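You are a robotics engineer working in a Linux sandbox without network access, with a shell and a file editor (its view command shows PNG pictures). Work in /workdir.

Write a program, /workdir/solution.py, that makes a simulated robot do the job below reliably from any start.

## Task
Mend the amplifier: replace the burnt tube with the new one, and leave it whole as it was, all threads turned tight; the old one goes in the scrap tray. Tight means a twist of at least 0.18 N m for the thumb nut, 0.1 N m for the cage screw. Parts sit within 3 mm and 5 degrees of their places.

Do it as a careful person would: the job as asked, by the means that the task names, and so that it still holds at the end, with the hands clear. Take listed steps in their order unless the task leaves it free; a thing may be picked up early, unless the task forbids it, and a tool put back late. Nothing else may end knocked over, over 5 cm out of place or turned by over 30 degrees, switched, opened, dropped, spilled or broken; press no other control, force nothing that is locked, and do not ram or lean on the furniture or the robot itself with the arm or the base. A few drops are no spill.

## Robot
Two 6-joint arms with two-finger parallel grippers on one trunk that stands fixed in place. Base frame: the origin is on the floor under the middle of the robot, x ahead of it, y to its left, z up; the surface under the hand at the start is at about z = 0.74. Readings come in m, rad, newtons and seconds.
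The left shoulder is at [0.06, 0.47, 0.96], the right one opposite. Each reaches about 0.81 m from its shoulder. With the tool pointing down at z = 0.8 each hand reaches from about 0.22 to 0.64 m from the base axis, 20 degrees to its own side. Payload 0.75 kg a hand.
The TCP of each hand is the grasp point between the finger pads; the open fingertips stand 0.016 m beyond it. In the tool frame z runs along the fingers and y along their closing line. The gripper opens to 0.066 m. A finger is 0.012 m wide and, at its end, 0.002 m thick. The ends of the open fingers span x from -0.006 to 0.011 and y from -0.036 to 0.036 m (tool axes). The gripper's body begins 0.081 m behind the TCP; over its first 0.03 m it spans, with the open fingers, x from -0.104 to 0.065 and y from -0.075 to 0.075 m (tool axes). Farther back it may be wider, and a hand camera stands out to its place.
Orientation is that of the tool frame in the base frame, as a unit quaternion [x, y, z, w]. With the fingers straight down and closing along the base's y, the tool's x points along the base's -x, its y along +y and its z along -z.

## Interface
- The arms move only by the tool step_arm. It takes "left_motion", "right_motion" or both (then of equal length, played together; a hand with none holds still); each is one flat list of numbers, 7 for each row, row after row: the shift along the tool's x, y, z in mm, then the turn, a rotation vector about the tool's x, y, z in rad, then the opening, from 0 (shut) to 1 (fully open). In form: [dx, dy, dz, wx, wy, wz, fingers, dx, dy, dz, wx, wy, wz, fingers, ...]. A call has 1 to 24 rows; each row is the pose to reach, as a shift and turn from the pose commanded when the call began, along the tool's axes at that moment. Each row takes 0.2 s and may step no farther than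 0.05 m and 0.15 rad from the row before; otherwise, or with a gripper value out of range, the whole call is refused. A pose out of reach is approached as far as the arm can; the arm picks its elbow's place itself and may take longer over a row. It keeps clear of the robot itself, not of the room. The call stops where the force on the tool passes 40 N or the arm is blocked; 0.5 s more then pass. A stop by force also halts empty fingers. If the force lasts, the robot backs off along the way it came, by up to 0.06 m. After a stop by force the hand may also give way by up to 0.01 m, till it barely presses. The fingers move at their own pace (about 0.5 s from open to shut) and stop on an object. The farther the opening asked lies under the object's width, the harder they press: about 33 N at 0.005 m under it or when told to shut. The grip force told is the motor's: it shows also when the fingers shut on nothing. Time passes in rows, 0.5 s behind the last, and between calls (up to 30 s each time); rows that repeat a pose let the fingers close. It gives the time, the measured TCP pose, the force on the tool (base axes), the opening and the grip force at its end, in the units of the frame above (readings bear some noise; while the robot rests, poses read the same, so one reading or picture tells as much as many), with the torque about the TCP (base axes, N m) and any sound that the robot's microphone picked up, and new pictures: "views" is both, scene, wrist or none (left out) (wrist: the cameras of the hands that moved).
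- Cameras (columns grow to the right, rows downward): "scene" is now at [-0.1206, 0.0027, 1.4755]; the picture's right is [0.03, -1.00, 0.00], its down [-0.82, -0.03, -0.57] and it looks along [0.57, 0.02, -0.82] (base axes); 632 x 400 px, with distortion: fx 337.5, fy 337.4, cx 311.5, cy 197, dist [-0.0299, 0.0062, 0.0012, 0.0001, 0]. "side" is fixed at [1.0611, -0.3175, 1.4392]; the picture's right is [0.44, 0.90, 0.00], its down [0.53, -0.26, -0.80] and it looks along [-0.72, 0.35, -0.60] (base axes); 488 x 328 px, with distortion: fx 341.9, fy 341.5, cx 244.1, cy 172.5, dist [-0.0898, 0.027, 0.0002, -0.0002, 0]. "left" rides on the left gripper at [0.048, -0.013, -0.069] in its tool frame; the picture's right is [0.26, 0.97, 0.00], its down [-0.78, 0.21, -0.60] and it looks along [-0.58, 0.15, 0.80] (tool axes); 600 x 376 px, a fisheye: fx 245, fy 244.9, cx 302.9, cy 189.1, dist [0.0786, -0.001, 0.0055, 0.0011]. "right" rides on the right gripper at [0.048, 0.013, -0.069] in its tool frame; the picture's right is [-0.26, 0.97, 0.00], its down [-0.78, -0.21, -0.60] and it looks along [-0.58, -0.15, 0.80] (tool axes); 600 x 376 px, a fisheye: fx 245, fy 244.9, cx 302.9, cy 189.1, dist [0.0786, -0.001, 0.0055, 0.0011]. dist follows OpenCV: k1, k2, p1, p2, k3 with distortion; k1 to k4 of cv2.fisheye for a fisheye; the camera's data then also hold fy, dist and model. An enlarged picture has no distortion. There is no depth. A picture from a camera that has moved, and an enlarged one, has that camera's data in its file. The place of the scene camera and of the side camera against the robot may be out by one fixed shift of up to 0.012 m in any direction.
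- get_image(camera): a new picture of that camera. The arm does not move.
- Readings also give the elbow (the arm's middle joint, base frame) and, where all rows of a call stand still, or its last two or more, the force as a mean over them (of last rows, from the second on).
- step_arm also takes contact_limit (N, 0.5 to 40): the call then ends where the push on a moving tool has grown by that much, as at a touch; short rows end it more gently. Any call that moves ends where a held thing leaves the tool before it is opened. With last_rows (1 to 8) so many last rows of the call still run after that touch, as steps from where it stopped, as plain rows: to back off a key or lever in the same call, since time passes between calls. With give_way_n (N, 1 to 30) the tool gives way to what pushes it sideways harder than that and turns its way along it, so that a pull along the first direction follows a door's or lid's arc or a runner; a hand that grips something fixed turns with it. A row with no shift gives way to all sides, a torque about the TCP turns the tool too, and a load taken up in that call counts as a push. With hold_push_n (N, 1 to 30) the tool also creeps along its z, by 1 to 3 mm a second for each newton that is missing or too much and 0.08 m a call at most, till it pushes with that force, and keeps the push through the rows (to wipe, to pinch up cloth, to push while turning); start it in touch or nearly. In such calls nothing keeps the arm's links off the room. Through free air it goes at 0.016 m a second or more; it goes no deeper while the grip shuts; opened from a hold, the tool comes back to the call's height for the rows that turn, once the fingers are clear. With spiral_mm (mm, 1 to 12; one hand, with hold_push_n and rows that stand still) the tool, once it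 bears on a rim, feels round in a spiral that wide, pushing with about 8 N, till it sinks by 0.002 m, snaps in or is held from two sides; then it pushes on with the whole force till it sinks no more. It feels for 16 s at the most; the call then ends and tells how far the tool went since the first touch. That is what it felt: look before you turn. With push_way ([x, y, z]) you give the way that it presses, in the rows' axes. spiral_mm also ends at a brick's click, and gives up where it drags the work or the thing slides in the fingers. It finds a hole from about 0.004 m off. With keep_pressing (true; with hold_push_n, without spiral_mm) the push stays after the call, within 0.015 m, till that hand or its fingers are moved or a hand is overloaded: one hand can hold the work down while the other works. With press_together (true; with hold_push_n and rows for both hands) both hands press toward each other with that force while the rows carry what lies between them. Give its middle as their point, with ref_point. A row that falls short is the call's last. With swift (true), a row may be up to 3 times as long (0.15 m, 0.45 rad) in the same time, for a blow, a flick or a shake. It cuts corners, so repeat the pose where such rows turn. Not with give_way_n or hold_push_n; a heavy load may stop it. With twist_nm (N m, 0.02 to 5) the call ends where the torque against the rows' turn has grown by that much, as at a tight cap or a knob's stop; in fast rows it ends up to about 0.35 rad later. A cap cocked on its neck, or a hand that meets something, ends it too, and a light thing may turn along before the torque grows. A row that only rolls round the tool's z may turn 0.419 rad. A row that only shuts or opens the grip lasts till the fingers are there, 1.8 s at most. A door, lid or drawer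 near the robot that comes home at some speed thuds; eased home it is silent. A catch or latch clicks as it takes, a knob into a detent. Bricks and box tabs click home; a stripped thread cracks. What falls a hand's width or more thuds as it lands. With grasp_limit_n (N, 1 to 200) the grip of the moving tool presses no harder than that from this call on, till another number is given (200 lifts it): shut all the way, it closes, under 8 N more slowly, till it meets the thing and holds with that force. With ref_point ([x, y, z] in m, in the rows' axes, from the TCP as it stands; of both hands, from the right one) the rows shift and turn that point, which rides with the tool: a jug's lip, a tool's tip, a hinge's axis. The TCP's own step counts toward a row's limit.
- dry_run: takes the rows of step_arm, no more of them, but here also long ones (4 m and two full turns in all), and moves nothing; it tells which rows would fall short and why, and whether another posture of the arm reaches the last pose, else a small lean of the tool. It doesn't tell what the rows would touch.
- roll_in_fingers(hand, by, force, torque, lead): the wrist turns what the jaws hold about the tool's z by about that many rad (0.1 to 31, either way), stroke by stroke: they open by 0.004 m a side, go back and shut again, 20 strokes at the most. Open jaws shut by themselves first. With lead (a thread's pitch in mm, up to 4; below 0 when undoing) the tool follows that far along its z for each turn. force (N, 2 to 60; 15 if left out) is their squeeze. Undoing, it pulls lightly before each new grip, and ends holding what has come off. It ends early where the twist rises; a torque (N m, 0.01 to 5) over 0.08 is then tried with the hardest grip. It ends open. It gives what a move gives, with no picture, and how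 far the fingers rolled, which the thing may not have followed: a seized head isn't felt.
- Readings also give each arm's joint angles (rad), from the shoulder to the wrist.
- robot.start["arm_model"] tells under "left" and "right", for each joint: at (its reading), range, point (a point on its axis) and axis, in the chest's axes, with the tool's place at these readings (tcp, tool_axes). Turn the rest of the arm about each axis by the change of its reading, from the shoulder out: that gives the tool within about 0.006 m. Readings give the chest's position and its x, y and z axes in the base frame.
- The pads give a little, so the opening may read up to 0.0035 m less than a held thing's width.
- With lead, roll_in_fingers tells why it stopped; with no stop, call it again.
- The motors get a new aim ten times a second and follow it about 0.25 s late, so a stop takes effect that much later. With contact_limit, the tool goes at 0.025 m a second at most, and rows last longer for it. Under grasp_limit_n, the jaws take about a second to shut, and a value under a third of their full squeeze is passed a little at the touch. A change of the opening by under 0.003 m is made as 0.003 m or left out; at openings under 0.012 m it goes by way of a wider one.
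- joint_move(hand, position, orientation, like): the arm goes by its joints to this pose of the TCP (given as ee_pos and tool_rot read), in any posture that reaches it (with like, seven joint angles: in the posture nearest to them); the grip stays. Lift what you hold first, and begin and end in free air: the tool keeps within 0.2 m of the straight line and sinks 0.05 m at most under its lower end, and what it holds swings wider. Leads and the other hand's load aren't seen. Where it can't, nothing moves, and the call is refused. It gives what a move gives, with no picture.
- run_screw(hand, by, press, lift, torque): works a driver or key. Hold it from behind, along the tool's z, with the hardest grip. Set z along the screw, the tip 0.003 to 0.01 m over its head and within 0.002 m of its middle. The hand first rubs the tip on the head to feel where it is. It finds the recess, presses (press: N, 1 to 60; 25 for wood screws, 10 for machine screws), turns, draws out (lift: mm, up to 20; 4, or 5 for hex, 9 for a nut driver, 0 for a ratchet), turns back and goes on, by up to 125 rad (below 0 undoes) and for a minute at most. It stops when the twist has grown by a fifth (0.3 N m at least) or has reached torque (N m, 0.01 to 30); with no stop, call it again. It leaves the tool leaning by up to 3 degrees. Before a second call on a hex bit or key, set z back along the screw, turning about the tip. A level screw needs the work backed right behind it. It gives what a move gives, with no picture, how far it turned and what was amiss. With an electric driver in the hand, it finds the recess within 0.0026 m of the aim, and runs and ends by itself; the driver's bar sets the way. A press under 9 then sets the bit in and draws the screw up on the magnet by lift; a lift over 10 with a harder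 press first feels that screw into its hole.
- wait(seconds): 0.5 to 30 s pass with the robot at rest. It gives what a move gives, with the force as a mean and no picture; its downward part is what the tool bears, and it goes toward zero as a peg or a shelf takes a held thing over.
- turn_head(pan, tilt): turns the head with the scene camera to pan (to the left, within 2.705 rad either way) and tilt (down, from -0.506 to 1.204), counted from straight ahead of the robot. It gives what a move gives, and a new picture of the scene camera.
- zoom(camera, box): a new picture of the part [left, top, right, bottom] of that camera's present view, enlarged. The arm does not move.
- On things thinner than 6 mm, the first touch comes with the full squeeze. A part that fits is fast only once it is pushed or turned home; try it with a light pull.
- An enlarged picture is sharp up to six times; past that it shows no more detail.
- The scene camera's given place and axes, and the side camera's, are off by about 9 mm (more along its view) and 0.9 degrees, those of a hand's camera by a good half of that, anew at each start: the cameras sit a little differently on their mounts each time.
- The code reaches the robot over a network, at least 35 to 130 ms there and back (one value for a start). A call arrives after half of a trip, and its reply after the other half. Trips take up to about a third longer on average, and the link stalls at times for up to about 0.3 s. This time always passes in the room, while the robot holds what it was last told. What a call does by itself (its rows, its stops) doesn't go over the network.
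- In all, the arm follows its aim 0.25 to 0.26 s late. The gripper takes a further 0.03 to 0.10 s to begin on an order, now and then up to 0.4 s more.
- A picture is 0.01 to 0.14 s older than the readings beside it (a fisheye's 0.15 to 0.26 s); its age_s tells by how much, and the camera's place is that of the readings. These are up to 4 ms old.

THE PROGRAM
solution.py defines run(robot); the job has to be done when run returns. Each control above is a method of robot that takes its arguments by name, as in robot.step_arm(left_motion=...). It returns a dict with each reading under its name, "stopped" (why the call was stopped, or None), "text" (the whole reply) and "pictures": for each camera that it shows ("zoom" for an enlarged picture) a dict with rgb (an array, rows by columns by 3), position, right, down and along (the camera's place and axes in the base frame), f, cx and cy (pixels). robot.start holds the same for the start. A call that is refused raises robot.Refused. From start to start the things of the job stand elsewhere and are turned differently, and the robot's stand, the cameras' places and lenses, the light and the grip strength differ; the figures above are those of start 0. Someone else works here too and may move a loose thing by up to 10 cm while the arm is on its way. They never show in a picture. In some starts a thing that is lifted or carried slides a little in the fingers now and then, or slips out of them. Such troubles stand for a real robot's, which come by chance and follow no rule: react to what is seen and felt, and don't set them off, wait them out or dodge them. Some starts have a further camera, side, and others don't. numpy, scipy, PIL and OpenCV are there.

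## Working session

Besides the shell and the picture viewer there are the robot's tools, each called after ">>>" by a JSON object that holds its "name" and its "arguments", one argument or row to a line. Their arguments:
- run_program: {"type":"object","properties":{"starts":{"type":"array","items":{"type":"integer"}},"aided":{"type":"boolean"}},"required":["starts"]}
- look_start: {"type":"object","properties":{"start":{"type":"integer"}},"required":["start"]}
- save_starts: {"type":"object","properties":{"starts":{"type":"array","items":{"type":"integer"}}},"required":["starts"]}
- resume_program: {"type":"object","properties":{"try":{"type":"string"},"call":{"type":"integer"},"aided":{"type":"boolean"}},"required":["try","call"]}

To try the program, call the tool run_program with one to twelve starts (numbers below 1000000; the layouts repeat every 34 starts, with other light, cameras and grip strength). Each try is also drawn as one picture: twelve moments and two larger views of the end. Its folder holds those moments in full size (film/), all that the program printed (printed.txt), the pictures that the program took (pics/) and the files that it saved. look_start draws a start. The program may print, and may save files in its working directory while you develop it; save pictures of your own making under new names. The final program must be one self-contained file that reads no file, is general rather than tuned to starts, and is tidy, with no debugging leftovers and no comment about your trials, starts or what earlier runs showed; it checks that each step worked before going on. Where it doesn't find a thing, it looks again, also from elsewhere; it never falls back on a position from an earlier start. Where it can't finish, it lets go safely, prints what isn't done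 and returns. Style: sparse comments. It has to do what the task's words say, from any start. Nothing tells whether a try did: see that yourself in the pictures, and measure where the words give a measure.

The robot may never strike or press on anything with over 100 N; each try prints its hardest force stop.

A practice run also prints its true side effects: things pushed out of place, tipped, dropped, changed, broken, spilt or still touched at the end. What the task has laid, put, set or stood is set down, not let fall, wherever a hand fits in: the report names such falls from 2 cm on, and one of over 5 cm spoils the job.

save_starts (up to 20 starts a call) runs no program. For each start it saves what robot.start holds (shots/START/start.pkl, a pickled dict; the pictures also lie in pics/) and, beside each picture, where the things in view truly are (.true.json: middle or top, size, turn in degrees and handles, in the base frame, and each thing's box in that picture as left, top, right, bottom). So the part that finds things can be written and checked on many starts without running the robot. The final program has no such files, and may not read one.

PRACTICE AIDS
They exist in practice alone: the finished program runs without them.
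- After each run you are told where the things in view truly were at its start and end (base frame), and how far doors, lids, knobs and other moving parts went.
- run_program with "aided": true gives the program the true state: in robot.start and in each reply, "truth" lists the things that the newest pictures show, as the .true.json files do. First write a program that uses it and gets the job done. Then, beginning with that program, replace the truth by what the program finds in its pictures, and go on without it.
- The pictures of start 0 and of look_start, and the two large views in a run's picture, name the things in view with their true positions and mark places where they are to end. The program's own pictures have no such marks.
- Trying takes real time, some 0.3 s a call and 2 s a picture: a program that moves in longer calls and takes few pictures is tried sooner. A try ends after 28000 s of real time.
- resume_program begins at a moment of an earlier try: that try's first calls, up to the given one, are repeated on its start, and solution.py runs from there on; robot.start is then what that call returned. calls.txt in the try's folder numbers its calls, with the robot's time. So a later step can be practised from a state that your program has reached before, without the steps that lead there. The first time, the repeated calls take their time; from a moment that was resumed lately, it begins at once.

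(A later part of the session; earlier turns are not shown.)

```bash
cd /workdir; sed -n 570,976p src/g_job.py
```

```text
    # ------------------------------------------------------------ the tubes

    def tube_tops(self):
        """How light it is at the top of each socket's tube."""
        views = self.look_about(self.left, (self.deck @ STUD)[:3, 3], 0.945)
        cap = np.vstack([ring(13 * np.sin(a), 61 + 13 * np.cos(a))[:, :3] for a in (0.2, 0.4, 0.6)])
        return [np.median([view.sample(view.grey, view.project(apply(self.deck @ socket, cap))) for view in views]) for socket in SOCKETS]

    def find_burnt(self):
        """The burnt tube is the one whose mirror top has gone white."""
        light = self.tube_tops()
        note('light', light)
        self.burnt, self.white, self.part = int(np.argmax(light)), max(light), None

    def seat_room(self, grip):
        """The room round the left hand at a pose on the socket's tube; none if it cannot get there."""
        socket = self.deck @ SOCKETS[self.burnt]
        others = amp_boxes(self.deck) + [box(self.deck @ SOCKETS[1 - self.burnt], (28, 28, 76), (0, 0, 38))]
        pose = socket @ grip
        return clearance(apply(pose, hand_points(GLASS + 0.012)), others) * all(self.left.reaches(moved(pose, Z * up), 0.15) for up in (0, 0.05))

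    def seat_grip(self):
        return max((frame(rot(Z * turn)) @ END_GRIP for turn in np.arange(0, 2 * np.pi, np.pi / 8)), key=self.seat_room)

    def pull_tube(self):
        arm, socket = self.left, self.deck @ SOCKETS[self.burnt]
        self.grasp(arm, socket @ self.seat_grip(), socket, GLASS, 0.034, 0.012)
        start = arm.pose
        for force in (8, 14, 20, 26, 32):
            arm.push(-force, hold=1)
            if (arm.pose - start)[2, 3] > 0.005:
                break
        else:
            arm.push(0)
            arm.let_go(GLASS + 0.012)
            raise Trouble('the tube does not come out')
        self.plugged = False
        arm.go(arm.raised(start, 0.06), step=0.012)

    def present(self, arm):
        """Carry the held tube to where it changes hands."""
        pose = MEETING @ inv(spun(arm.held, -X if arm is self.left else Z))
        arm.travel(pose, 1.02, step=0.02, hold=1)

    def see_tube(self, shape, guess, views, shifts, turns, grain=0.3):
        """A fit whose y is toward the first camera; the tube keeps the roll of the guess."""
        start = spun(guess, views[0].eye - guess[:3, 3])
        # The discs inside the glass look like the rim of the base, so the search sets out from several heights.
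        fits = [fit(shape, start @ shift(0, 0, up * MM), views, (*shifts[:2], 3), turns, grain) for up in np.arange(2 - shifts[2], shifts[2], 4)]
        pose, merit = max(fits, key=lambda found: found[1] - 4 * abs((inv(start) @ found[0])[1, 3]))
        return spun(pose, guess[:3, 1]), merit

    def side_view(self, tube):
        return self.cell.zoom(self.right, apply(tube, Z * 0.016), 0.05)

    def take_by_base(self):
        """The right hand takes hold of the tube that the left one presents."""
        arm, giver = self.right, self.left
        tube, views = giver.pose @ giver.held, []
        grip = lambda back: spun(tube, MEETING[:3, 1]) @ SIDE_GRIP @ shift(0, 0, -back)
        arm.set_grip(OPEN)
        for back, reach in ((0.075, 14), (0.04, 4)):
            arm.travel(grip(back), 1.03 if norm((grip(back) - arm.pose)[:3, 3]) > 0.08 else 0, hold=2)
            views.append(self.side_view(tube))
            tube, merit = self.see_tube(tube_foot_shape, tube, views[::-1], (reach, reach / 2, reach), (0, reach / 2, 0))
        if merit < 0.25:
            raise Trouble('the tube is not in the left hand')
        arm.go(grip(0), step=0.015)
        arm.hover(grip(0), within=1.2 * MM)
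        arm.set_grip(0)
        if not arm.holds(BASE):
            raise Trouble('the right hand did not get hold')
        arm.held = inv(arm.pose) @ tube
        arm.held[1, 3] = 0

    def withdraw(self, arm, back=0.05):
        arm.set_grip(OPEN)
        arm.go(arm.pose @ shift(0, 0, -back), step=0.015, hold=1)

    def hand_to_right(self):
        self.present(self.left)
        self.take_by_base()
        self.withdraw(self.left)
        self.rest(self.left)

    def bring_down(self, spots, boxes, width):
        """Lower the right hand's tube till it lies at one of some level poses."""
        arm, hand, ways = self.right, hand_points(width + 0.01), []
        held = spun(arm.held, Z) @ shift(0, 0, 0.03)
        for spot in spots:
            for pitch in np.radians([0, -12, 12, -24, 24]):
                for roll in np.radians(range(-45, 46, 15)):
                    pose = spot @ frame(rot(Y * (1.62 + pitch)) @ rot(Z * (roll - np.pi / 2))) @ inv(held)
                    points = apply(pose, np.vstack([apply(arm.held, TUBE_POINTS), hand]))
                    up = spot[2, 3] - points[:, 2].min()
                    ways.append((up + 0.004 * abs(roll) - 2 * min(clearance(points + Z * up, boxes), 0.01), moved(pose, Z * up)))
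        pose = self.first_possible(arm, ways)
        if pose is None:
            raise Trouble('the right hand cannot lay the tube there')
        arm.travel(arm.raised(pose, 0.05), HIGH, step=0.02)
        arm.hover(moved(pose, Z * 0.036), within=2.5 * MM)
        if arm.lower(pose, 0.003) > 0.012:
            arm.go(arm.raised(pose, 0.06))
            raise Trouble('something is in the way of the tube')

    def lay_down(self, width):
        """Lay the right hand's tube on bare table."""
        arm, boxes = self.right, self.obstacles(self.right)
        spots = sorted(self.tables[arm].free_spots(90, 60, np.arange(8) * np.pi / 4, 0.02),
                       key=lambda spot: 0.3 * norm(spot[0][:2, 3] - (0.36, -0.34)) - min(spot[1], 0.05))
        self.bring_down([spot for spot, _ in spots if clearance(spot[None, :3, 3], boxes) > 0.07][:24], boxes, width)
        arm.let_go(width + 0.01, 0.05)

    def first_possible(self, arm, ways):
        """Of some costs and poses near the table, the cheapest pose that the hand can take, or None."""
        asked = 0
        for _, pose in sorted(ways, key=lambda way: way[0]):
            if asked < 60 and all(arm.reaches(moved(pose, Z * up)) for up in (0, 0.05)):
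                asked += 1
                if arm.allowed(pose):
                    return pose
        return None

    def locate_tray(self):
        """The tray as it stands now, seen past the tube in the right hand."""
        arm = self.right
        see = lambda views: find_tray(self.table_in(arm, views, TABLE + 0.032), views)
        tray, merit = see(self.views[arm])
        if merit > 0.35:
            yaw = heading(tray[:3, 3] - arm.chain.points[1]) - np.pi / 2
            arm.travel(arm.leaned(frame(down(yaw), tray[:3, 3] + Z * 0.21) @ shift(0.01, -0.14, 0)), HIGH, hold=2)
            tray, merit = see([self.cell.look(arm)])
        if merit < 0.45:
            tray, merit = see(self.survey(arm))
        if merit < 0.35:
            raise Trouble('the scrap tray is not in sight')
        return tray

    def scrap_tube(self):
        arm, tray = self.right, self.locate_tray()
        rim = [box(tray, size, np.multiply(middle, (s, s, 1))) for s in (1, -1) for size, middle in (((6, 140, 32), (52, 0, -16)), ((110, 6, 32), (0, 67, -16)))]
        spots = [tray @ flat_pose(0, y, -0.028, yaw) for yaw in np.arange(12) * np.pi / 6 for y in (0, 0.014, -0.014)]
        self.bring_down(spots, rim + self.obstacles(arm), BASE)
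        view = self.cell.look(arm)
        floor = apply(tray, np.mgrid[-0.046:0.047:0.004, -0.062:0.063:0.004, -0.028:-0.027].reshape(3, -1).T)
        uv = view.project(floor[view.inside(view.project(floor)) & ~view.hides(floor)])
        _, green, blue = np.log(view.sample(view.rgb, uv) + 14.0).T
        note('yellow', len(uv), np.percentile(green - blue - self.tables[arm].tint[1], [10, 30, 50, 90]))
        if np.mean(green - blue - self.tables[arm].tint[1] > 0.25) < 0.7:
            arm.go(arm.raised(arm.pose, 0.06))
            raise Trouble('the scrap tray is not under the tube')
        arm.let_go(BASE + 0.01, 0.05)

    def locate_tube(self, views, skip):
        """A loose tube, checked by a close look, and a map of the table round it; skip tells where not to look in a map."""
        arm, refuted = self.right, []
        xy = self.tables[arm].xy
        for attempt in range(8):
            allowed = np.all([norm(xy - arm.chain.points[1, :2]) < 0.68] + [norm(xy - spot) > 0.03 for spot in refuted], 0)
            table = self.table_in(arm, views, TABLE + 0.015)
            guess = find_tube(table, views, allowed & ~skip(table))[0]
            for _ in range(2 * (guess is not None)):
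                spot = apply(guess, Z * 0.03)
                close = self.look_about(arm, spot, 0.93)
                table = self.table_in(arm, close, TABLE + 0.015)
                guess, merit = find_tube(table, close, allowed & ~skip(table) & (norm(xy - spot[:2]) < 0.14))
                note('close', merit)
                if guess is None:
                    break
                if norm((apply(guess, Z * 0.03) - spot)[:2]) < 0.04:
                    sharp = [self.cell.zoom(arm, apply(guess, Z * 0.03), 0.055)]
                    if merit + fit(tube_shape, guess, sharp, (2, 2, 2), (2, 2, 0), 0.3)[1] > 0.68:
                        return guess, table
                    refuted.append(spot[:2])
                    break
            if attempt % 2:
                views, refuted = self.survey(arm), refuted if attempt < 5 else []
        raise Trouble('the tube is not in sight')

    def tube_grips(self, tube, table):
        """Costs and poses of the right hand on a loose tube: across its base, or else on its glass."""
        axis = apply(tube, np.outer(np.linspace(-0.01, 0.07, 17), Z))[:, :2]
        apart = norm(table.xy[:, :, None] - axis).min(-1)
        tall = (table.yellow > 0.4) | (table.red > 0.3) | ((table.bright < -0.45) & (table.red + table.yellow < -0.1) & (apart > 0.028))
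        heights = TABLE + ndimage.maximum_filter(np.maximum(0.02 * (table.yellow > 0.08), 0.033 * tall) * ~table.amp, 2)
        boxes, ways = self.obstacles(self.right), []
        other = apply(END_GRIP, hand_points(0.045))
        for site, width, extra in ((0.0, BASE, 0.0), (0.034, GLASS, 0.012)):
            hand = hand_points(width + 0.012)
            for pitch in np.radians([0, -15, 15, -30, 30, -50]):
                for flip in (0, np.pi):
                    grip = shift(0, 0, site) @ SIDE_GRIP @ about(PADS, Y * pitch) @ about(PADS, Z * flip)
                    if not site and norm(apply(grip, hand)[:, None] - apply(frame(rot(Z * np.pi / 2)), other)).min() < 0.015:
                        continue
                    for roll in np.radians(range(-180, 180, 12)):
                        for back in (0, 0.004, 0.007):
                            pose = spun(tube, -Z) @ frame(rot(Z * roll)) @ grip @ shift(0, 0, -back)
                            if pose[2, 2] < -0.62:
                                points = apply(pose, hand)
                                crowding = max(0, (table.at(heights, points) - points[:, 2]).max() + 0.002) + max(0, 0.01 - clearance(points, boxes))
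                                ways.append((3 * crowding + extra + 0.3 * back + 0.006 * norm(pose[:2, 2]) + 0.0003 * flip, pose))
        return ways

    def take_up(self, tube, table):
        """Lift a loose tube with the right hand; tells whether that holds it by its base."""
        arm = self.right
        pose = self.first_possible(arm, self.tube_grips(tube, table))
        if pose is None:
            raise Trouble('the right hand cannot get at the tube')
        width = BASE if apply(inv(tube) @ pose, PADS)[2] < 0.025 else GLASS
        note('grip', width, np.degrees(pose[:2, 2]).round(1), (inv(tube) @ pose)[:3].round(3).tolist())
        self.grasp(arm, pose, tube, width, 0.034, 0.012, 1.5 * MM)
        arm.go(moved(arm.pose, Z * 0.03), step=0.008, hold=1)
        return width == BASE

    def last_views(self):
        """Pictures in which to look for a loose tube first."""
        self.rest(self.left)
        return self.views[self.right] if self.cell.fallen is None else self.look_about(self.right, self.cell.fallen[:3, 3], 0.96)

    def pick_tube(self):
        """Get the new tube into the right hand, by its base."""
        views = self.last_views()
        for _ in range(3):
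            if self.take_up(*self.locate_tube(views, lambda table: table.tray)):
                return
            self.lay_down(GLASS)
            views = self.look_about(self.right, self.right.pose[:3, 3], 0.95)
        raise Trouble('the base of the new tube is out of reach')

    def take_by_top(self, grip=None):
        """The left hand takes hold of the tube that the right one presents."""
        arm, giver = self.left, self.right
        tube, views = giver.pose @ giver.held, []
        arm.set_grip(OPEN)
        away = spun(tube, MEETING[:3, 0]) @ END_GRIP @ shift(0, 0, -0.045)
        if norm((arm.pose - away)[:3, 3]) > 0.06:
            arm.travel(away, 1.05)
        else:
            arm.go(arm.rolled(away, arm.q[5]))
        for roll in arm.three_rolls():
            arm.roll(roll, hold=1)
            views.append(self.cell.zoom(arm, apply(tube, Z * 0.04), 0.045))
        tube, merit = self.see_tube(tube_shape, tube, views, (10, 10, 10), (8, 8, 0), 0.5)
        if merit < 0.35:
            raise Trouble('the tube is not in the right hand')
        pose = arm.rolled(tube @ END_GRIP @ shift(0.003, 0, 0), arm.q[5]) @ shift(-0.003, 0, 0) if grip is None else tube @ grip
        arm.roll(arm.need(pose)[5])
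        arm.go(pose, step=0.015)
        arm.hover(pose, within=1.0 * MM)
        arm.set_grip(0)
        if not arm.holds(GLASS):
            raise Trouble('the left hand did not get hold')
        arm.held = inv(arm.pose) @ tube

    def inspect_tube(self):
        """Turn the left hand's tube before the right camera to learn how it sits and where its key line is."""
        arm, rows, misses, line = self.left, [], [], np.zeros(180)
        outward = ring(1 / MM, 0, count=180)[:, :3]
        wall = 0.0167 * outward + Z * np.linspace(0.0025, 0.0145, 9)[:, None, None]
        for roll in np.linspace(2.62, -2.62, 6) * (1 if arm.q[5] > 0 else -1):
            arm.roll(roll, hold=2)
            guess = arm.pose @ arm.held
            view = self.side_view(guess)
            tube, merit = self.see_tube(tube_foot_shape, guess, [view], (8, 4, 12), (0, 8, 0))
            if merit > 0.3:
                local, front = inv(guess) @ tube, unit(apply(inv(tube), view.eye) * [1, 1, 0])
                across = np.cross(Z, front)
                rows.append([*across[:2], 1])
                misses.append([local[:3, 3] @ across, local[:3, 2] @ across, local[2, 3]])
                strip = np.log(view.sample(view.grey, view.project(apply(tube, wall))) + 14)
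                lighter = np.sort(strip - np.maximum(np.roll(strip, 8, 1), np.roll(strip, -8, 1)), 0)[1]
                line += (lighter - 0.35).clip(0) * (outward @ front - 0.45).clip(0)
        if len(rows) < 5 or not line.any():
            raise Trouble('the key line of the tube is not in sight')
        offset, slant, _ = np.linalg.lstsq(rows, misses, rcond=None)[0].T
        note('misses', (np.array(misses) * 1000).round(1).tolist(), offset * 1000, np.degrees(slant), line.argmax() * 2, line[line > 0])
        key = (line * (outward @ outward[line.argmax()] > 0.96)) @ outward
        arm.held = arm.held @ spun(frame(rot(swing(Z, [*slant[:2], 1])), (*offset[:2], np.median(misses, 0)[2])), -key)

    def hand_to_left(self):
        """Get the new tube into the left hand so that it can be plugged in."""
        self.present(self.right)
        grip = None
        for _ in range(4):
            self.take_by_top(grip)
            self.withdraw(self.right, 0.045)
            self.inspect_tube()
            held = self.left.held
            note('room', self.seat_room(inv(held)), np.degrees(norm(held[:2, 2])), apply(held, Z * 0.048))
            if self.seat_room(inv(held)) > 0.005 and norm(held[:2, 2]) < 0.06 and norm(apply(held, Z * 0.048) - (0.003, 0, 0.014)) < 0.007:
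                return
            grip = self.seat_grip()
            self.left.roll(self.left.need(spun(self.left.pose, MEETING[:3, 0]))[5])
            self.take_by_base()
            self.withdraw(self.left, 0.045)
        raise Trouble('the new tube does not sit well in the fingers')

    def plug_tube(self):
        """Push the left hand's tube into the socket; tells whether it snapped home."""
        arm, socket = self.left, self.deck @ SOCKETS[self.burnt]
        pose, foot = socket @ inv(arm.held), arm.held[:3, 3]
        self.rest(self.right)
        arm.travel(moved(pose, Z * 0.05), HIGH, step=0.02)
        self.cell.snapped = False
        if self.insert(arm, pose, foot, 0.014) < 0.0085:
            for force in (9, 12, 15, 18, 21):
                if not (self.cell.snapped or self.cell.cut):
                    arm.push(force, foot, hold=1)
        self.plugged = self.cell.snapped
        if self.plugged:
            arm.push(0, foot)
            arm.let_go(GLASS + 0.012, 0.06)
        else:
            arm.go(moved(pose, Z * 0.05), step=0.008)
        return self.plugged

    def key_turn(self):
        """How far the head camera sees the plugged tube turned from the socket's mark."""
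        socket = self.head_error @ self.deck @ SOCKETS[self.burnt]
        for _ in range(2):
            seen, merit = fit(tube_key_shape, socket, [self.cell.zoom(None, apply(socket, Z * 0.01), 0.05)], (6, 6, 0), (0, 0, 12), 0.25)
            if merit > 0.6:
                break
            self.rest(self.left)
        note('key', np.degrees(gap(socket, seen)[5]), merit)
        return gap(socket, seen)[5] * (merit > 0.45)

    def scrap_burnt(self):
        arm = self.right
        if arm.held is None and self.left.held is None:
            if self.cell.fallen is None or self.tube_tops()[self.burnt] > 0.8 * self.white:
                self.pull_tube()
            else:
                views = self.views[arm]
                new = find_tube(self.table_in(arm, views, TABLE + 0.015), views, True)[0]
                tube, table = self.locate_tube(self.last_views(), lambda table: norm(table.xy - apply(new, Z * 0.03)[:2]) < 0.025)
                if table.at(table.tray * 1.0, apply(tube, Z * 0.03)[None])[0] > 0.5:
                    return
                self.take_up(tube, table)
        if self.left.held is not None:
            self.hand_to_right()
        self.scrap_tube()

    def fit_new(self):
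        if not self.plugged:
            if self.left.held is not None:
                self.hand_to_right()
            if self.right.held is None:
                self.pick_tube()
            self.hand_to_left()
        for _ in range(3):
            if not (self.plugged or self.plug_tube() or self.plug_tube()):
                break
            turn = self.key_turn()
            if abs(turn) < np.radians(2.8):
                return
            self.pull_tube()
            self.left.held = self.left.held @ frame(rot(Z * turn))
        raise Trouble('the new tube does not go into its socket the right way')

    # ------------------------------------------------------------ the whole job

    def steps(self):
        return [('calibrate the arms', self.calibrate), ('find the amplifier', self.find_amp),
                ('undo the left cage screw', partial(self.undo_screw, 0)), ('undo the right cage screw', partial(self.undo_screw, 1)),
                *[(f'take the {part.name} off', partial(self.take_off, part)) for part in (CAGE, NUT, BAR)],
                ('tell which tube is burnt', self.find_burnt), ('put the burnt tube in the scrap tray', self.scrap_burnt),
                ('plug the new tube in', self.fit_new), ('put the retainer bar back', self.bar_on),
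                ('put the thumb nut back', self.nut_on), ('tighten the thumb nut', self.do_nut), ('put the cage back', self.cage_on),
                ('tighten the left cage screw', partial(self.do_screw, 0)), ('tighten the right cage screw', partial(self.do_screw, 1))]

    def attempt(self, text, step, tries=5):
        self.cell.fallen = None
        for again in range(tries):
            try:
                if again:
                    self.back_off()
                step()
                return True
            except Exception as trouble:
                print(f'{text}: {trouble}')
                note('TROUBLE', trouble)
        return False

    def back_off(self):
        """Draw empty hands back along their fingers, and lift what the others hold unless it is stuck."""
        for arm in sorted(self.cell.arms, key=lambda arm: arm.held is not None):
            if arm.held is not None and arm.height() < HIGH:
                start = arm.height()
                self.cell.play({arm: arm.route(arm.raised(arm.pose, 0.04), step=0.008)})
                if self.cell.cut and arm.height() < start + 0.01:
                    arm.held = None
            if arm.held is None and arm.height() < 1.04:
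                arm.set_grip(max(arm.width + 0.012, 0.03))
                arm.go(arm.leaned(arm.pose @ shift(0, 0, -0.04), 0.22), step=0.012)

    def empty_hands(self):
        if self.left.held is not None:
            self.park(self.part) if self.part else self.hand_to_right()
        if self.right.held is not None:
            self.lay_down(BASE)

    def clear_hands(self):
        for arm in self.cell.arms:
            self.rest(arm)
```

```bash
cd /workdir; sed -n 95,211p src/e_find.py; grep -n -i "tube\|held\|miss" runs/089_start558/log.txt | tail -60 | cut -c1-220
```

```text
        pose = fit(cage_face_shape, pose, [view], (BARS / 2, 0, 2), (0, 1, 0), 0.6)[0]
        found += [(sum(screw_heads(M, view)[1]), M) for M in (pose @ shift(k * BARS * MM, 0, 0) for k in range(-2, 3))]
        merit, best = max(found, key=lambda pair: pair[0] - 6 * norm((pair[1] - guess)[:3, 3]))
        if merit > 1.15:
            break
    return fit(cage_face_shape, best, [view], (2, 0, 2), (0.6, 1, 1), 0.4)[0], merit


class Table(Plan):
    """Brightness, redness and yellowness of a level plane in one camera, each against the bare table."""

    def __init__(self, views, amp, z=TABLE, tint=None):
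        super().__init__((0.1, 0.76), (-0.66, 0.78), 0.003)
        self.z = z
        u, v, _ = np.moveaxis(apply(inv(amp), self.points(z)), -1, 0)
        out = np.maximum(np.abs(u) - 0.14, np.abs(v - 0.036) - 0.095)
        self.amp, self.out = out < 0.004, out
        band = (out > 0.02) & (out < 0.3) & (v < 0.13) & (self.xy[..., 0] > 0.2)
        mix = np.array([[1 / 3, 1, 0], [1 / 3, -1, 1], [1 / 3, 0, -1]], np.float32)
        maps = np.stack([self.paint(view, z) @ mix for view in views])
        self.tint = np.nanmedian(maps[:, band, 1:], (0, 1)) if tint is None else tint
        maps[..., 1:] -= self.tint
        for colours in maps:
            plain = band & (norm(colours[..., 1:]) < 0.06)
            colours[..., 0] -= np.median(colours[plain, 0]) if plain.sum() > 200 else np.nan
        self.bright, self.red, self.yellow = np.moveaxis(middle(maps), -1, 0)

    @cached_property
    def tray(self):
        """The yellow tray with what lies in it."""
        return ndimage.binary_closing(ndimage.binary_opening(self.yellow > 0.4), np.ones((3, 3)), 8)

    @cached_property
    def room(self):
        """How far each spot is from the nearest one that is not bare table."""
        bare = (np.abs(self.bright + 0.07) < 0.37) & (self.red + self.yellow > -0.15) & (np.maximum(self.red, self.yellow) < 0.13)
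        bare = ndimage.median_filter(bare, 5) & ~self.amp
        # The floor can have the table's colour, so the table's outline is that of the even patches round the amplifier.
        patches = ndimage.label(bare & ~(ndimage.gaussian_gradient_magnitude(self.bright, 1.2) > 0.035) & (self.out < 0.32))[0]
        top = np.isin(patches, patches[(self.out < 0.1) & (patches > 0)]).astype(np.uint8)
        top = cv2.fillConvexPoly(top, cv2.convexHull(cv2.findNonZero(top)), 1)
        return ndimage.distance_transform_edt(np.pad(bare & (top > 0), 1))[1:-1, 1:-1] * self.pitch

    def free_spots(self, length, width, yaws, margin, step=5):
        """Poses at which an oblong (mm) lies on bare table, and the room that is left round it."""
        cover = np.stack(np.meshgrid(np.linspace(-length, length, 11), np.linspace(-width, width, 5), 0), -1).reshape(-1, 3) * MM / 2
        middles = self.points(self.z)[::step, ::step][self.room[::step, ::step] > width * MM / 2 + margin]
        for yaw in yaws:
            rooms = self.at(self.room, middles[:, None] + cover @ rot(Z * yaw).T).min(1)
            yield from ((flat_pose(*p, yaw), room) for p, room in zip(middles, rooms) if room > margin)

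    def oblongs(self, inner, outer, length, width, count=4):
        """Where an oblong (mm) covers most of one map while a band round it covers most of another."""
        reach = int((np.hypot(length, width) / 2 + 14) * MM / self.pitch)
        grid = np.stack(np.mgrid[-reach:reach + 1, -reach:reach + 1], -1) * self.pitch / MM
        yaws, scores = np.arange(0, np.pi, np.pi / 36), []
        for yaw in yaws:
            out = np.max(np.abs(grid @ rot(Z * yaw)[:2, :2]) - [length / 2, width / 2], -1)
            scores.append(np.prod([cv2.filter2D(image.astype(np.float32), -1, part / part.sum(), borderType=cv2.BORDER_CONSTANT)
                                   for image, part in ((inner, out <= 0), (outer, (out > 5) & (out < 14)))], 0))
        score, yaw, found = np.max(scores, 0), yaws[np.argmax(scores, 0)], []
        while len(found) < count and score.max() > 0.2:
            best = np.unravel_index(score.argmax(), score.shape)
            found.append(flat_pose(*self.xy[best], self.z, yaw[best]))
            score[norm(self.xy - self.xy[best]) < 0.4 * length * MM + 0.01] = 0
        return found


def sight(shape, pose, views, reach, top, grain=0.2):
    """Where a round part is: it is fitted in each view alone, and the rays through its top are crossed."""
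    for within in (reach, 1.5):
        fits = [fit(shape, pose, [view], (within, within, 0), grain=grain) for view in views]
        merit = min(merit for _, merit in fits)
        eyes = np.array([view.eye for view in views])
        rays = unit(np.array([apply(M, Z * top * MM) for M, _ in fits]) - eyes)
        point = meet(eyes, rays)
        pose = moved(pose, point - apply(pose, Z * top * MM))
    return pose, merit * (norm(np.cross(point - eyes, rays)).max() < 2 * MM)


def facing(views, point, count):
    """The nearest views that show a point."""
    shown = [v for v in views if v.inside(v.project(point), 30) and not v.hides(point[None])[0]]
    return sorted(shown, key=lambda v: norm(v.eye - point))[:count]


def find_leaflet(views, amp):
    """Steps of boxes round the leaflet, if there is one."""
    guess = amp @ shift(0, 0.205, TABLE - STRAP)
    near = [view for own in views for view in facing(own, guess[:3, 3], 4)]
    fits = [fit(leaflet_shape, guess @ shift(x, 0, 0), near, (55, 55, 0), (0, 0, 14), 2.0) for x in (-0.1, 0, 0.1) if near]
    foot, merit = max(fits, key=lambda found: found[1], default=(None, 0.0))
    return [box(foot, (424, 200 - 45 * k, 90 * (k + 1)), (0, 100 + 22.5 * k, 45 * (k + 1))) for k in range(3) if merit > 0.3]


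def find_tube(table, views, allowed):
    """A dark grey tube that lies on the table or stands in the block, and the merit of its fit."""
    dark = np.nan_to_num(-table.bright - 3 * (table.red + table.yellow), nan=1).clip(0, 1)
    wide = ndimage.minimum_filter(ndimage.uniform_filter(dark * ~table.amp, 3) > 0.5, 19)
    wide = ndimage.maximum_filter(wide, 21) | ndimage.binary_dilation(table.amp, iterations=4)
    guesses = [(M @ frame(rot(Z * turn) @ rot(Y * 1.66)) @ shift(0, 0, -0.033), (5, 8, 14), (18, 6, 0))
               for M in table.oblongs(dark * (allowed & ~wide), np.where(wide, 0.6, 1 - dark), 72, 22) for turn in (0, np.pi)]
    guesses += [(moved(M, Z * 0.004), (10, 10, 3), (0, 0, 0))
                for M in table.oblongs((table.yellow < 0.06) & allowed, (table.yellow > 0.08) & (table.bright > 0), 24, 24, 2)]
    fits = [fit(tube_shape, fit(tube_shape, M, near, *limits, 1.4)[0], near, *np.multiply(limits, 0.6), 0.7)
            for M, *limits in guesses if len(near := facing(views, M[:3, 3], 4)) > 1]
    # The screwdriver's handle is grey as well, but has orange ends.
    orange = lambda M: (table.at(np.nan_to_num(table.red), apply(M, np.outer(np.linspace(-0.012, 0.078, 30), Z))) > 0.3).sum() > 1
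    return max((found for found in fits if not orange(found[0])), key=lambda found: found[1], default=(None, 0.0))


def find_tray(table, views):
    """The middle of the yellow tray's rim, and the merit of its fit."""
    yellow = table.yellow > 0.4
    fits = [fit(tray_shape, M, near, (14, 14, 0), (0, 0, 8), 0.7)
            for M in table.oblongs(yellow, ~yellow, 110, 140, 2) if (near := facing(views, M[:3, 3], 5))]
    return max(fits, key=lambda found: found[1], default=(None, 0.0))
3497:# fit2070 tube_foot_shape v=1 at [296.9  -3.8 963. ] moved [ 1.4 -2.7 -2.1] [-0.   0.3 -0.3] merit 0.63
3498:# fit2071 tube_foot_shape v=1 at [296.8  -0.3 966.8] moved [ 1.5 -2.  -1.1] [-0.   0.1 -0.1] merit 0.47
3499:# fit2072 tube_foot_shape v=1 at [296.4   4.3 971.8] moved [ 1.4 -0.2  1.1] [ 0.  -0.1  0.1] merit 0.32
3500:# fit2073 tube_foot_shape v=1 at [291.8   8.6 973.4] moved [-3.   1.3 -0.2] [-0.7  5.2 -5.2] merit 0.27
3501:# fit2074 tube_foot_shape v=1 at [291.9   8.1 974.3] moved [-2.6 -2.  -2.2] [-0.7  5.2 -5.2] merit 0.27
3502:1168 1660.2 l roll<inspect_tube<hand_to_left n=5 tip=[ 289.2   35.6 1002. ] tilt=[  3.8 -40.1] q6=-1.590 bend=1.68 w=24.6 sq=33 F=[-1.3  1.6  0.9] 
3503:1169 1660.2 zoom zoom<side_view<inspect_tube 
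3504:# fit2075 tube_foot_shape v=1 at [294.   -1.2 960.5] moved [-0.2  0.7  0.6] [-0.   0.1 -0.1] merit 0.59
3505:# fit2076 tube_foot_shape v=1 at [294.   -1.1 960.7] moved [ 0.  -2.  -2.1] [-0.   0.1 -0.1] merit 0.58
3506:# fit2077 tube_foot_shape v=1 at [293.7   2.  964.6] moved [-0.  -1.7 -1. ] [-0.   0.2 -0.2] merit 0.45
3507:# fit2078 tube_foot_shape v=1 at [293.6   4.9 967.3] moved [ 0.1 -1.7 -1.2] [-0.  0. -0.] merit 0.33
3508:# fit2079 tube_foot_shape v=1 at [295.4  11.3 970.1] moved [ 2.2  2.  -1.2] [-0.3  2.4 -2.4] merit 0.24
3509:# fit2080 tube_foot_shape v=1 at [296.2  10.9 972.5] moved [ 3.3 -1.2 -1.7] [-0.2  1.5 -1.5] merit 0.23
3510:1170 1662.1 l roll<inspect_tube<hand_to_left n=5 tip=[ 289.6   36.  1001.6] tilt=[  3.9 -40.1] q6=-0.537 bend=1.68 w=24.6 sq=33 F=[-2.   0.9  2.2] 
3511:1171 1662.1 zoom zoom<side_view<inspect_tube 
3512:# fit2081 tube_foot_shape v=1 at [289.2  -0.9 958.9] moved [-2.4  0.8 -0.7] [-0.   0.2 -0.2] merit 0.59
3513:# fit2082 tube_foot_shape v=1 at [289.4  -1.2 960.6] moved [-2.  -2.3 -1.8] [-0.   0.3 -0.3] merit 0.58
3514:# fit2083 tube_foot_shape v=1 at [289.2   2.4 964.1] moved [-1.9 -1.4 -1.1] [ 0.  -0.1  0.1] merit 0.43
3515:# fit2084 tube_foot_shape v=1 at [289.2   3.  964.5] moved [-1.7 -3.7 -3.6] [ 0.  -0.1  0.1] merit 0.39
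3516:# fit2085 tube_foot_shape v=1 at [292.8   8.7 967.9] moved [ 2.2 -0.8 -3. ] [ 0.9 -5.   5. ] merit 0.23
3517:# fit2086 tube_foot_shape v=1 at [291.2  11.  970.9] moved [ 0.9 -1.3 -2.8] [-0.4  2.1 -2.1] merit 0.22
3518:1172 1663.9 l roll<inspect_tube<hand_to_left n=5 tip=[ 290.1   36.3 1001.2] tilt=[  4. -40.] q6=0.504 bend=1.68 w=24.6 sq=33 F=[-0.2  1.2  3. ] 
3519:1173 1663.9 zoom zoom<side_view<inspect_tube 
3520:# fit2087 tube_foot_shape v=1 at [289.4  -4.1 962.5] moved [-1.5 -0.6  1.5] [ 0.2 -1.3  1.3] merit 0.56
3521:# fit2088 tube_foot_shape v=1 at [289.3  -4.2 962.8] moved [-1.3 -3.5 -1.1] [ 0.2 -1.3  1.3] merit 0.56
3522:# fit2089 tube_foot_shape v=1 at [288.4  -0.7 966.8] moved [-1.9 -2.8  0.1] [ 0.1 -0.7  0.7] merit 0.44
3523:# fit2090 tube_foot_shape v=1 at [288.3   0.4 968.2] moved [-1.7 -4.5 -1.4] [ 0.1 -0.6  0.6] merit 0.40
3524:# fit2091 tube_foot_shape v=1 at [290.1   7.8 973.6] moved [0.3 0.1 1.2] [-0.3  1.8 -1.8] merit 0.28
3525:# fit2092 tube_foot_shape v=1 at [290.    8.  973.4] moved [ 0.5 -2.5 -1.9] [-0.3  1.9 -1.9] merit 0.27
3526:1174 1665.8 l roll<inspect_tube<hand_to_left n=5 tip=[ 289.5   36.  1001.2] tilt=[  3.8 -40.1] q6=1.551 bend=1.68 w=24.6 sq=33 F=[-0.5  0.3  3.2] 
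3527:1175 1665.8 zoom zoom<side_view<inspect_tube 
3528:# fit2093 tube_foot_shape v=1 at [292.1  -6.9 965.1] moved [ 0.2 -1.3  2.1] [ 0.2 -1.3  1.3] merit 0.61
3529:# fit2094 tube_foot_shape v=1 at [292.2  -7.1 965.5] moved [ 0.5 -4.3 -0.3] [ 0.2 -1.4  1.4] merit 0.61
3530:# fit2095 tube_foot_shape v=1 at [291.6  -3.8 969.6] moved [ 0.2 -3.8  0.9] [ 0.2 -1.2  1.2] merit 0.46
3531:# fit2096 tube_foot_shape v=1 at [291.5  -2.4 970.6] moved [ 0.3 -5.2 -0.9] [ 0.2 -1.3  1.3] merit 0.42
3532:# fit2097 tube_foot_shape v=1 at [293.1   7.8 972. ] moved [ 2.2  2.2 -2.4] [ 0.9 -5.   5. ] merit 0.25
3533:# fit2098 tube_foot_shape v=1 at [290.9   4.3 977.9] moved [ 0.2 -4.1  0.7] [ 0.3 -1.8  1.8] merit 0.27
3534:1176 1667.7 l roll<inspect_tube<hand_to_left n=5 tip=[ 290.    36.8 1000.2] tilt=[  3.9 -39.9] q6=2.609 bend=1.68 w=24.6 sq=33 F=[-0.2  2.3  1.9] 
3535:1177 1667.7 zoom zoom<side_view<inspect_tube 
3536:# fit2099 tube_foot_shape v=1 at [297.3  -5.5 964.2] moved [ 1.7 -1.2  2.5] [ 0.1 -0.7  0.7] merit 0.62
3537:# fit2100 tube_foot_shape v=1 at [297.   -2.2 967.5] moved [ 1.6 -0.7  2.9] [ 0.1 -0.8  0.8] merit 0.45
3538:# fit2101 tube_foot_shape v=1 at [296.9  -2.  967.8] moved [ 1.9 -3.3  0.4] [ 0.1 -0.8  0.8] merit 0.45
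3539:# fit2102 tube_foot_shape v=1 at [295.5   4.3 969.2] moved [ 0.7  0.2 -1. ] [ 0.1 -0.5  0.5] merit 0.32
3540:# fit2103 tube_foot_shape v=1 at [294.9   6.9 973.2] moved [0.4 0.  0.1] [ 0.  -0.3  0.3] merit 0.28
3541:# fit2104 tube_foot_shape v=1 at [294.7   6.7 973.9] moved [ 0.4 -3.  -2.1] [-0.   0.3 -0.2] merit 0.26
3542:# misses [[1.2, 5.4, -9.6], [-0.2, 2.3, -9.1], [-2.3, 5.5, -9.7], [-1.7, -33.3, -9.3], [-0.1, -32.7, -9.4], [1.5, -16.3, -9.2]] [ 1.5559  1.1253 -0.2398] [ 0.8762 -0.9352 -0.683 ] 274 [0.024  0.2852 0.5572 0.5711 0.
3548:# fit2105 tube_foot_shape v=1 at [293.2  -6.1 949.8] moved [0.1 1.4 1.7] [ 0.1 -0.5  0.5] merit 0.32
3549:# fit2106 tube_foot_shape v=1 at [293.   -2.5 953.3] moved [0.2 2.1 2.4] [ 0.1 -0.7  0.7] merit 0.50
3550:# fit2107 tube_foot_shape v=1 at [292.8  -0.1 956.1] moved [0.2 1.7 2.4] [ 0.1 -0.7  0.7] merit 0.59
3551:# fit2108 tube_foot_shape v=1 at [292.8  -0.1 956.1] moved [ 0.4 -1.1 -0.4] [ 0.1 -0.7  0.7] merit 0.56
3552:# fit2109 tube_foot_shape v=1 at [292.2   3.2 960.9] moved [ 0.  -0.7  1.6] [ 0.  -0.3  0.3] merit 0.46
3553:# fit2110 tube_foot_shape v=1 at [292.2   4.2 961.6] moved [ 0.2 -2.5 -0.5] [ 0.  -0.3  0.3] merit 0.41
3554:# fit2111 tube_foot_shape v=1 at [293.5  17.7 958.4] moved [ 1.7  8.2 -6.6] [ 0.4 -2.8  2.8] merit 0.27
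3557:# fit2112 tube_foot_shape v=2 at [292.8   0.1 956. ] moved [-0.2  1.7  1.3] [-0.   0.1 -0.1] merit 0.60
3558:# fit2113 tube_foot_shape v=2 at [292.8  -0.1 956.4] moved [ 0.1 -1.4 -1.2] [-0.   0.1 -0.1] merit 0.59
3561:#   miss [ 1.   0.6 -0.4] bias [ 1.  -0.2 -0.6]
3563:#   miss [ 1.2 -0.  -0.9] bias [ 1.8 -0.2 -1.1]
3565:#   miss [ 0.1 -1.   0.4] bias [ 1.8 -0.8 -0.9]
3569:# TROUBLE the new tube does not sit well in the fingers Trouble ['fit_new:910', 'hand_to_left:856']
3574:#   miss [ 0.9  0.  -0.3] bias [ 0.5  0.  -0.1]
```

```bash
cd /workdir; grep -n "# misses\|# room" runs/089_start558/log.txt | cut -c1-250 | head -50; sed -n 1,20p src/g_job.py; grep -n "def tube" -A14 src/d_parts.py | head -70
```

```text
1627:# misses [[-1.4, 6.2, -8.2], [-0.8, 5.0, -8.4], [0.2, -10.0, -8.2], [0.8, -22.4, -8.1], [0.4, -22.5, -8.2], [-0.7, -17.4, -7.9]] [ 0.162   1.076  -0.2638] [ 0.3929 -0.849  -0.574 ] 304 [0.2082 0.4898 0.8118 0.8262 0.8193 0.8182 0.7263]
1628:# room 0.013128079572154798 0.6650753504689906 [ 0.0029 -0.0002  0.022 ]
1726:# misses [[-0.8, 0.3, -9.4], [0.3, -2.4, -9.7], [0.5, -5.9, -9.8], [0.2, -16.0, -10.0], [-1.1, -19.5, -11.6], [-1.1, -9.6, -9.2]] [-0.9715  0.1428 -0.3346] [-0.0553  0.5559 -0.5015] 274 [0.0162 0.0082 0.0197 0.0471 0.0354 0.0132 0.0802 0.0706 0.
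1727:# room 0.02123971994176546 0.6919986741390524 [ 0.0037 -0.0001  0.0231]
1827:# misses [[0.3, -3.1, -9.6], [-0.2, -1.4, -11.5], [-0.3, -8.0, -9.8], [-1.3, -12.4, -9.9], [-0.8, -20.1, -9.7], [-0.2, -8.6, -9.8]] [ 0.6388 -0.1863 -0.4285] [ 0.3361 -0.3342 -0.5175] 274 [0.0059 0.0177 0.026  0.5733 0.5823 0.5831 0.6327 0.7572 
1828:# room 0.02105819969926442 0.5212984216262733 [ 0.0027 -0.0002  0.024 ]
1922:# misses [[1.1, -9.2, -8.6], [-0.5, 2.2, -10.4], [-1.3, 4.5, -8.6], [-1.3, -8.7, -9.2], [0.3, -30.1, -8.9], [1.2, -21.6, -9.1]] [ 1.1744  0.8295 -0.099 ] [-0.0395 -0.9678 -0.6088] 274 [0.5517 0.5934 0.6259 0.6822 0.7203 0.7671 0.1149]
1923:# room 0.021100225715399924 0.8603405041292419 [ 0.0033 -0.      0.0218]
2020:# misses [[-1.3, 3.8, -9.3], [0.4, -5.8, -9.4], [1.4, -35.2, -11.6], [1.2, -22.5, -11.2], [-1.0, -6.6, -9.8], [-1.5, -20.6, -9.6]] [ 1.6028  0.4793 -0.1581] [-0.481  -0.5025 -0.8251] 272 [0.0144 0.0303 0.4977 0.5834 0.6039 0.6029 0.6064 0.5711 0
2021:# room 0.01649247968320264 0.7778747406588629 [0.0029 0.0002 0.0224]
2115:# misses [[-1.3, -5.6, -11.2], [-0.3, -0.7, -11.5], [0.4, 6.2, -11.6], [0.6, -10.9, -11.3], [-0.9, -21.0, -7.6], [-0.3, -24.3, -11.1]] [-0.6651 -0.3452 -0.2898] [-0.6956  0.469  -0.5376] 274 [0.0102 0.0292 0.015  0.0027 0.0307 0.5765 0.5839 0.58
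2116:# room 0.022560394867694716 0.8367938763273893 [ 0.0017 -0.0001  0.0254]
2218:# misses [[1.4, -4.3, -8.9], [-0.5, 15.5, -11.1], [-1.9, 11.3, -9.3], [-2.2, -3.9, -9.5], [-0.3, -39.2, -9.1], [1.0, -25.0, -9.0]] [ 1.6503  0.8465 -0.4022] [ 0.1287 -1.5137 -0.4697] 274 [0.5865 0.5858 0.5915 0.5983 0.684  0.2928 0.0815]
2219:# room 0.01842773879014159 1.3950197442115015 [ 0.0055 -0.0002  0.0235]
2315:# misses [[0.8, -3.6, -9.6], [0.1, -2.1, -11.2], [-0.3, -7.2, -9.4], [-1.2, -6.6, -10.2], [-0.6, -26.9, -11.3], [0.0, -8.5, -9.4]] [ 0.863  -0.1819 -0.1981] [ 0.26   -0.4525 -0.5352] 274 [0.5804 0.5757 0.5772 0.5925 0.6427 0.7173 0.2325]
2316:# room 0.01994661551992645 0.48292553212148 [ 0.0052 -0.      0.0239]
2423:# misses [[-2.0, 0.3, -10.2], [0.1, 12.9, -10.4], [0.7, 42.0, -11.4], [1.9, -29.9, -6.8], [-0.7, -36.4, -10.2], [-1.9, -39.0, -10.3]] [ 1.6029  0.9951 -0.3335] [ 1.8111 -1.1919 -0.4757] 274 [0.0037 0.0475 0.0208 0.0127 0.0381 0.0276 0.0081 0.014
2424:# room 0.019782815615079517 2.049702140461192 [0.0015 0.0002 0.0229]
2524:# misses [[-1.6, -0.6, -9.5], [0.2, 2.9, -10.0], [0.2, 34.8, -10.5], [0.4, -8.4, -10.1], [-0.5, -36.0, -9.8], [-2.0, -13.1, -9.8]] [-1.1621 -0.4256 -0.5689] [-1.2304  0.73   -0.1953] 266 [0.0123 0.0555 0.6012 0.5778 0.5769 0.5778 0.5787 0.0228 0
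2525:# room 0.022197808338376413 1.3725635943160097 [ 0.0025 -0.0001  0.0223]
2627:# misses [[1.4, -11.3, -8.8], [-0.2, -9.7, -8.4], [-2.3, 9.5, -8.8], [-1.4, -13.0, -8.9], [0.0, -21.3, -8.6], [1.4, -19.7, -8.6]] [ 1.4694  1.1895 -0.1688] [-0.1028 -0.6814 -0.6361] 266 [0.042  0.6242 0.5926 0.5773 0.5702 0.5676 0.4313 0.0507]
2628:# room 0.019809055010758126 0.5613103273333743 [ 0.0044 -0.      0.0221]
2720:# misses [[0.7, 20.9, -10.4], [0.3, 3.8, -8.8], [-1.4, 6.0, -9.5], [-1.3, -23.3, -9.8], [-0.3, -29.2, -10.1], [1.1, -20.2, -10.0]] [ 1.1479  0.6176 -0.1427] [ 0.9601 -0.9332 -0.4173] 266 [0.0536 0.0964 0.6265 0.5873 0.5695 0.5481 0.5763 0.0132]
2721:# room 0.019736806193430958 1.3774821643051676 [ 0.0042 -0.      0.023 ]
2838:# misses [[-1.8, 5.7, -11.8], [0.6, 4.8, -12.1], [2.2, -9.8, -11.9], [1.6, -28.6, -7.6], [-0.9, -26.0, -11.9], [-2.1, -22.3, -11.9]] [ 2.1745  0.802  -0.062 ] [ 0.3267 -1.046  -0.7253] 270 [0.0135 0.0139 0.4901 0.584  0.6186 0.6273 0.6111 0.5013
2839:# room 0.01838852236073284 1.0341103993567298 [0.0011 0.0002 0.025 ]
2939:# misses [[-1.3, 6.2, -10.0], [-0.1, 12.1, -10.2], [0.6, 9.3, -10.5], [0.7, -22.5, -10.3], [-0.7, -37.1, -13.4], [-1.5, -16.6, -10.4]] [-1.1434 -0.4126 -0.3808] [-0.6943  1.2857 -0.4684] 276 [0.2817 0.5567 0.5741 0.5784 0.581  0.663  0.1482]
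2940:# room 0.020110410251860767 1.2867138841082937 [-0.     -0.0002  0.0242]
3042:# misses [[0.8, 19.0, -11.1], [-0.3, -1.0, -9.5], [-2.0, 8.3, -9.5], [-1.1, -20.3, -9.9], [0.4, -29.8, -9.7], [2.4, -29.3, -12.1]] [1.155  1.5495 0.0459] [ 0.7347 -1.0626 -0.53  ] 266 [0.0514 0.0766 0.5885 0.5734 0.5599 0.5614 0.549 ]
3043:# room 0.01990933728193836 1.3463202881276355 [ 0.0042 -0.0004  0.0232]
3141:# misses [[1.5, -16.0, -9.1], [0.0, -8.2, -8.4], [-2.0, 16.0, -8.6], [-2.2, 13.7, -9.0], [0.2, -24.7, -8.8], [1.1, -27.0, -8.9]] [ 1.7396  0.9213 -0.2332] [-0.8342 -0.9784 -0.4452] 274 [0.0935 0.5664 0.568  0.5764 0.5697 0.595  0.1408]
3142:# room 0.021868936521485312 1.1913950662041002 [0.002  0.     0.0224]
3245:# misses [[-3.6, 18.4, -10.9], [-0.3, 5.7, -11.0], [2.0, 16.0, -11.7], [3.5, -48.8, -6.9], [-0.4, -23.6, -11.0], [-3.1, -14.2, -11.1]] [ 2.7679  2.1866 -0.3212] [ 0.3106 -1.5837 -0.458 ] 268 [0.0561 0.0283 0.0257 0.0397 0.0059 0.0031 0.0104 0.10
3246:# room 0.02045618553295214 1.545577377117925 [-0.0008  0.0002  0.0251]
3342:# misses [[-2.1, 13.7, -9.6], [-0.4, 6.2, -9.7], [0.7, -0.2, -10.1], [0.8, -23.8, -10.0], [0.1, -38.1, -10.0], [-1.4, -0.6, -9.9]] [-1.092  -0.9794 -0.3947] [-0.0806  1.3503 -0.4034] 272 [0.0011 0.0259 0.0351 0.0049 0.0251 0.0553 0.051  0.0393 0
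3343:# room 0.021987863377937414 1.1605075375240415 [0.0015 0.0001 0.0239]
3445:# misses [[0.9, -1.5, -9.6], [-0.1, -11.9, -11.1], [-1.0, -19.2, -8.9], [-2.1, -5.6, -9.4], [-1.1, -5.4, -9.0], [0.0, 1.9, -9.1]] [ 1.3075 -0.0119 -0.5846] [ 0.2238  0.4508 -0.392 ] 274 [0.0191 0.0056 0.5694 0.571  0.5757 0.5844 0.6889 0.2005]
3446:# room 0.020890911311218695 0.5481498631894451 [ 0.0038 -0.0001  0.0235]
3542:# misses [[1.2, 5.4, -9.6], [-0.2, 2.3, -9.1], [-2.3, 5.5, -9.7], [-1.7, -33.3, -9.3], [-0.1, -32.7, -9.4], [1.5, -16.3, -9.2]] [ 1.5559  1.1253 -0.2398] [ 0.8762 -0.9352 -0.683 ] 274 [0.024  0.2852 0.5572 0.5711 0.5677 0.5732 0.587  0.0934]
3543:# room 0.01922475471729641 1.3301275767671281 [ 0.0055 -0.0003  0.0241]


# ---------------------------------------------------------------- the job

# Left-hand poses (x, y, yaw) for a look over the table; the right hand mirrors them.
SURVEY_POSES = [(0.44, 0.42, -2.2), (0.44, 0.24, -1.2), (0.30, 0.10, -2.4), (0.26, 0.12, -0.9), (0.27, 0.26, -0.3), (0.27, 0.42, 0.5)]
HIGH = 0.98
ROBOT = box(shift(0, 0, TABLE), (310, 1200, 280), (0, 0, 0))
SCREW, GLASS, BASE = 0.011, 0.026, 0.033
SPARE = {True: 0.016, False: 0.028}  # how much wider than a part the fingers open, for its usual grip and for others
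END_VIEW = frame(rot(Y * 0.35) @ down(np.pi), (0.22, -0.02, 0.05))

# Where a tube changes hands, and the tool's poses on it: over its top, and across its base.
MEETING = frame(rot(-X * np.pi / 4), (0.28, 0, 1.0))
END_GRIP = frame(DOWN, Z * 0.046) @ shift(-0.003, 0, -TIP)
PADS = np.array([0.0023, 0, 0.005])
SIDE_GRIP = frame(np.c_[Z, X, Y], Z * 0.009) @ shift(*-PADS)
TUBE_POINTS = np.vstack([ring(radius, z, count=12)[:, :3] for radius, z in ((4, -14), (10, -10), (16.5, 0), (16.5, 18), (13, 61), (9, 70), (0, 74))])


66:def tube_shape(eye):
67-    """A tube along z, with the underside of its base at z = 0."""
68-    return np.vstack([walls(16.5, 1, 17, eye, DARK, 12), walls(13, 24, 61, eye, count=5), dome(13, 61, eye),
69-                      ring(16.5, 0, facing=None if eye[2] < 0 else eye), ring(16.5, 18, facing=eye)])
70-
71-
72:def tube_foot_shape(eye):
73-    """The part of a tube that shows while its top is gripped."""
74-    return np.vstack([walls(16.5, 1, 17, eye, DARK, 14), walls(13, 22, 42, eye, count=14), walls(4, -13, -7, eye, DARK, 5),
75-                      ring(16.5, 0, DARK, facing=eye, count=44), ring(13, 18, facing=eye, count=36)])
76-
77-
78:def tube_key_shape(eye):
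79-    """The base of a plugged tube, with the white key line on its front."""
80-    line = [edge((s * 1.6, -16.6, 2), (s * 1.6, -16.6, 16), s * X, LIGHT, 12) for s in (1, -1)]
81-    return np.vstack([walls(16.5, 2, 16, eye, DARK, 10), ring(16.5, 0, DARK, facing=eye, count=44), *line])
82-
83-
84-def tray_shape(eye):
85-    """The rim of the scrap tray."""
86-    return np.vstack([oblong(110, 140, 0, YELLOW, count=18), oblong(104, 134, 0, count=8)])
87-
88-
89-def leaflet_shape(eye):
90-    """The lower part of the leaflet that leans behind the amplifier, with the middle of its foot at the origin."""
91-    sides = [edge((s * 210, 0, 0), (s * 210, 90, 178), s * X, LIGHT, 16) for s in (1, -1)]
92-    return np.vstack([edge((-205, 0, 0), (205, 0, 0), -Y, LIGHT, 32), *sides])
```

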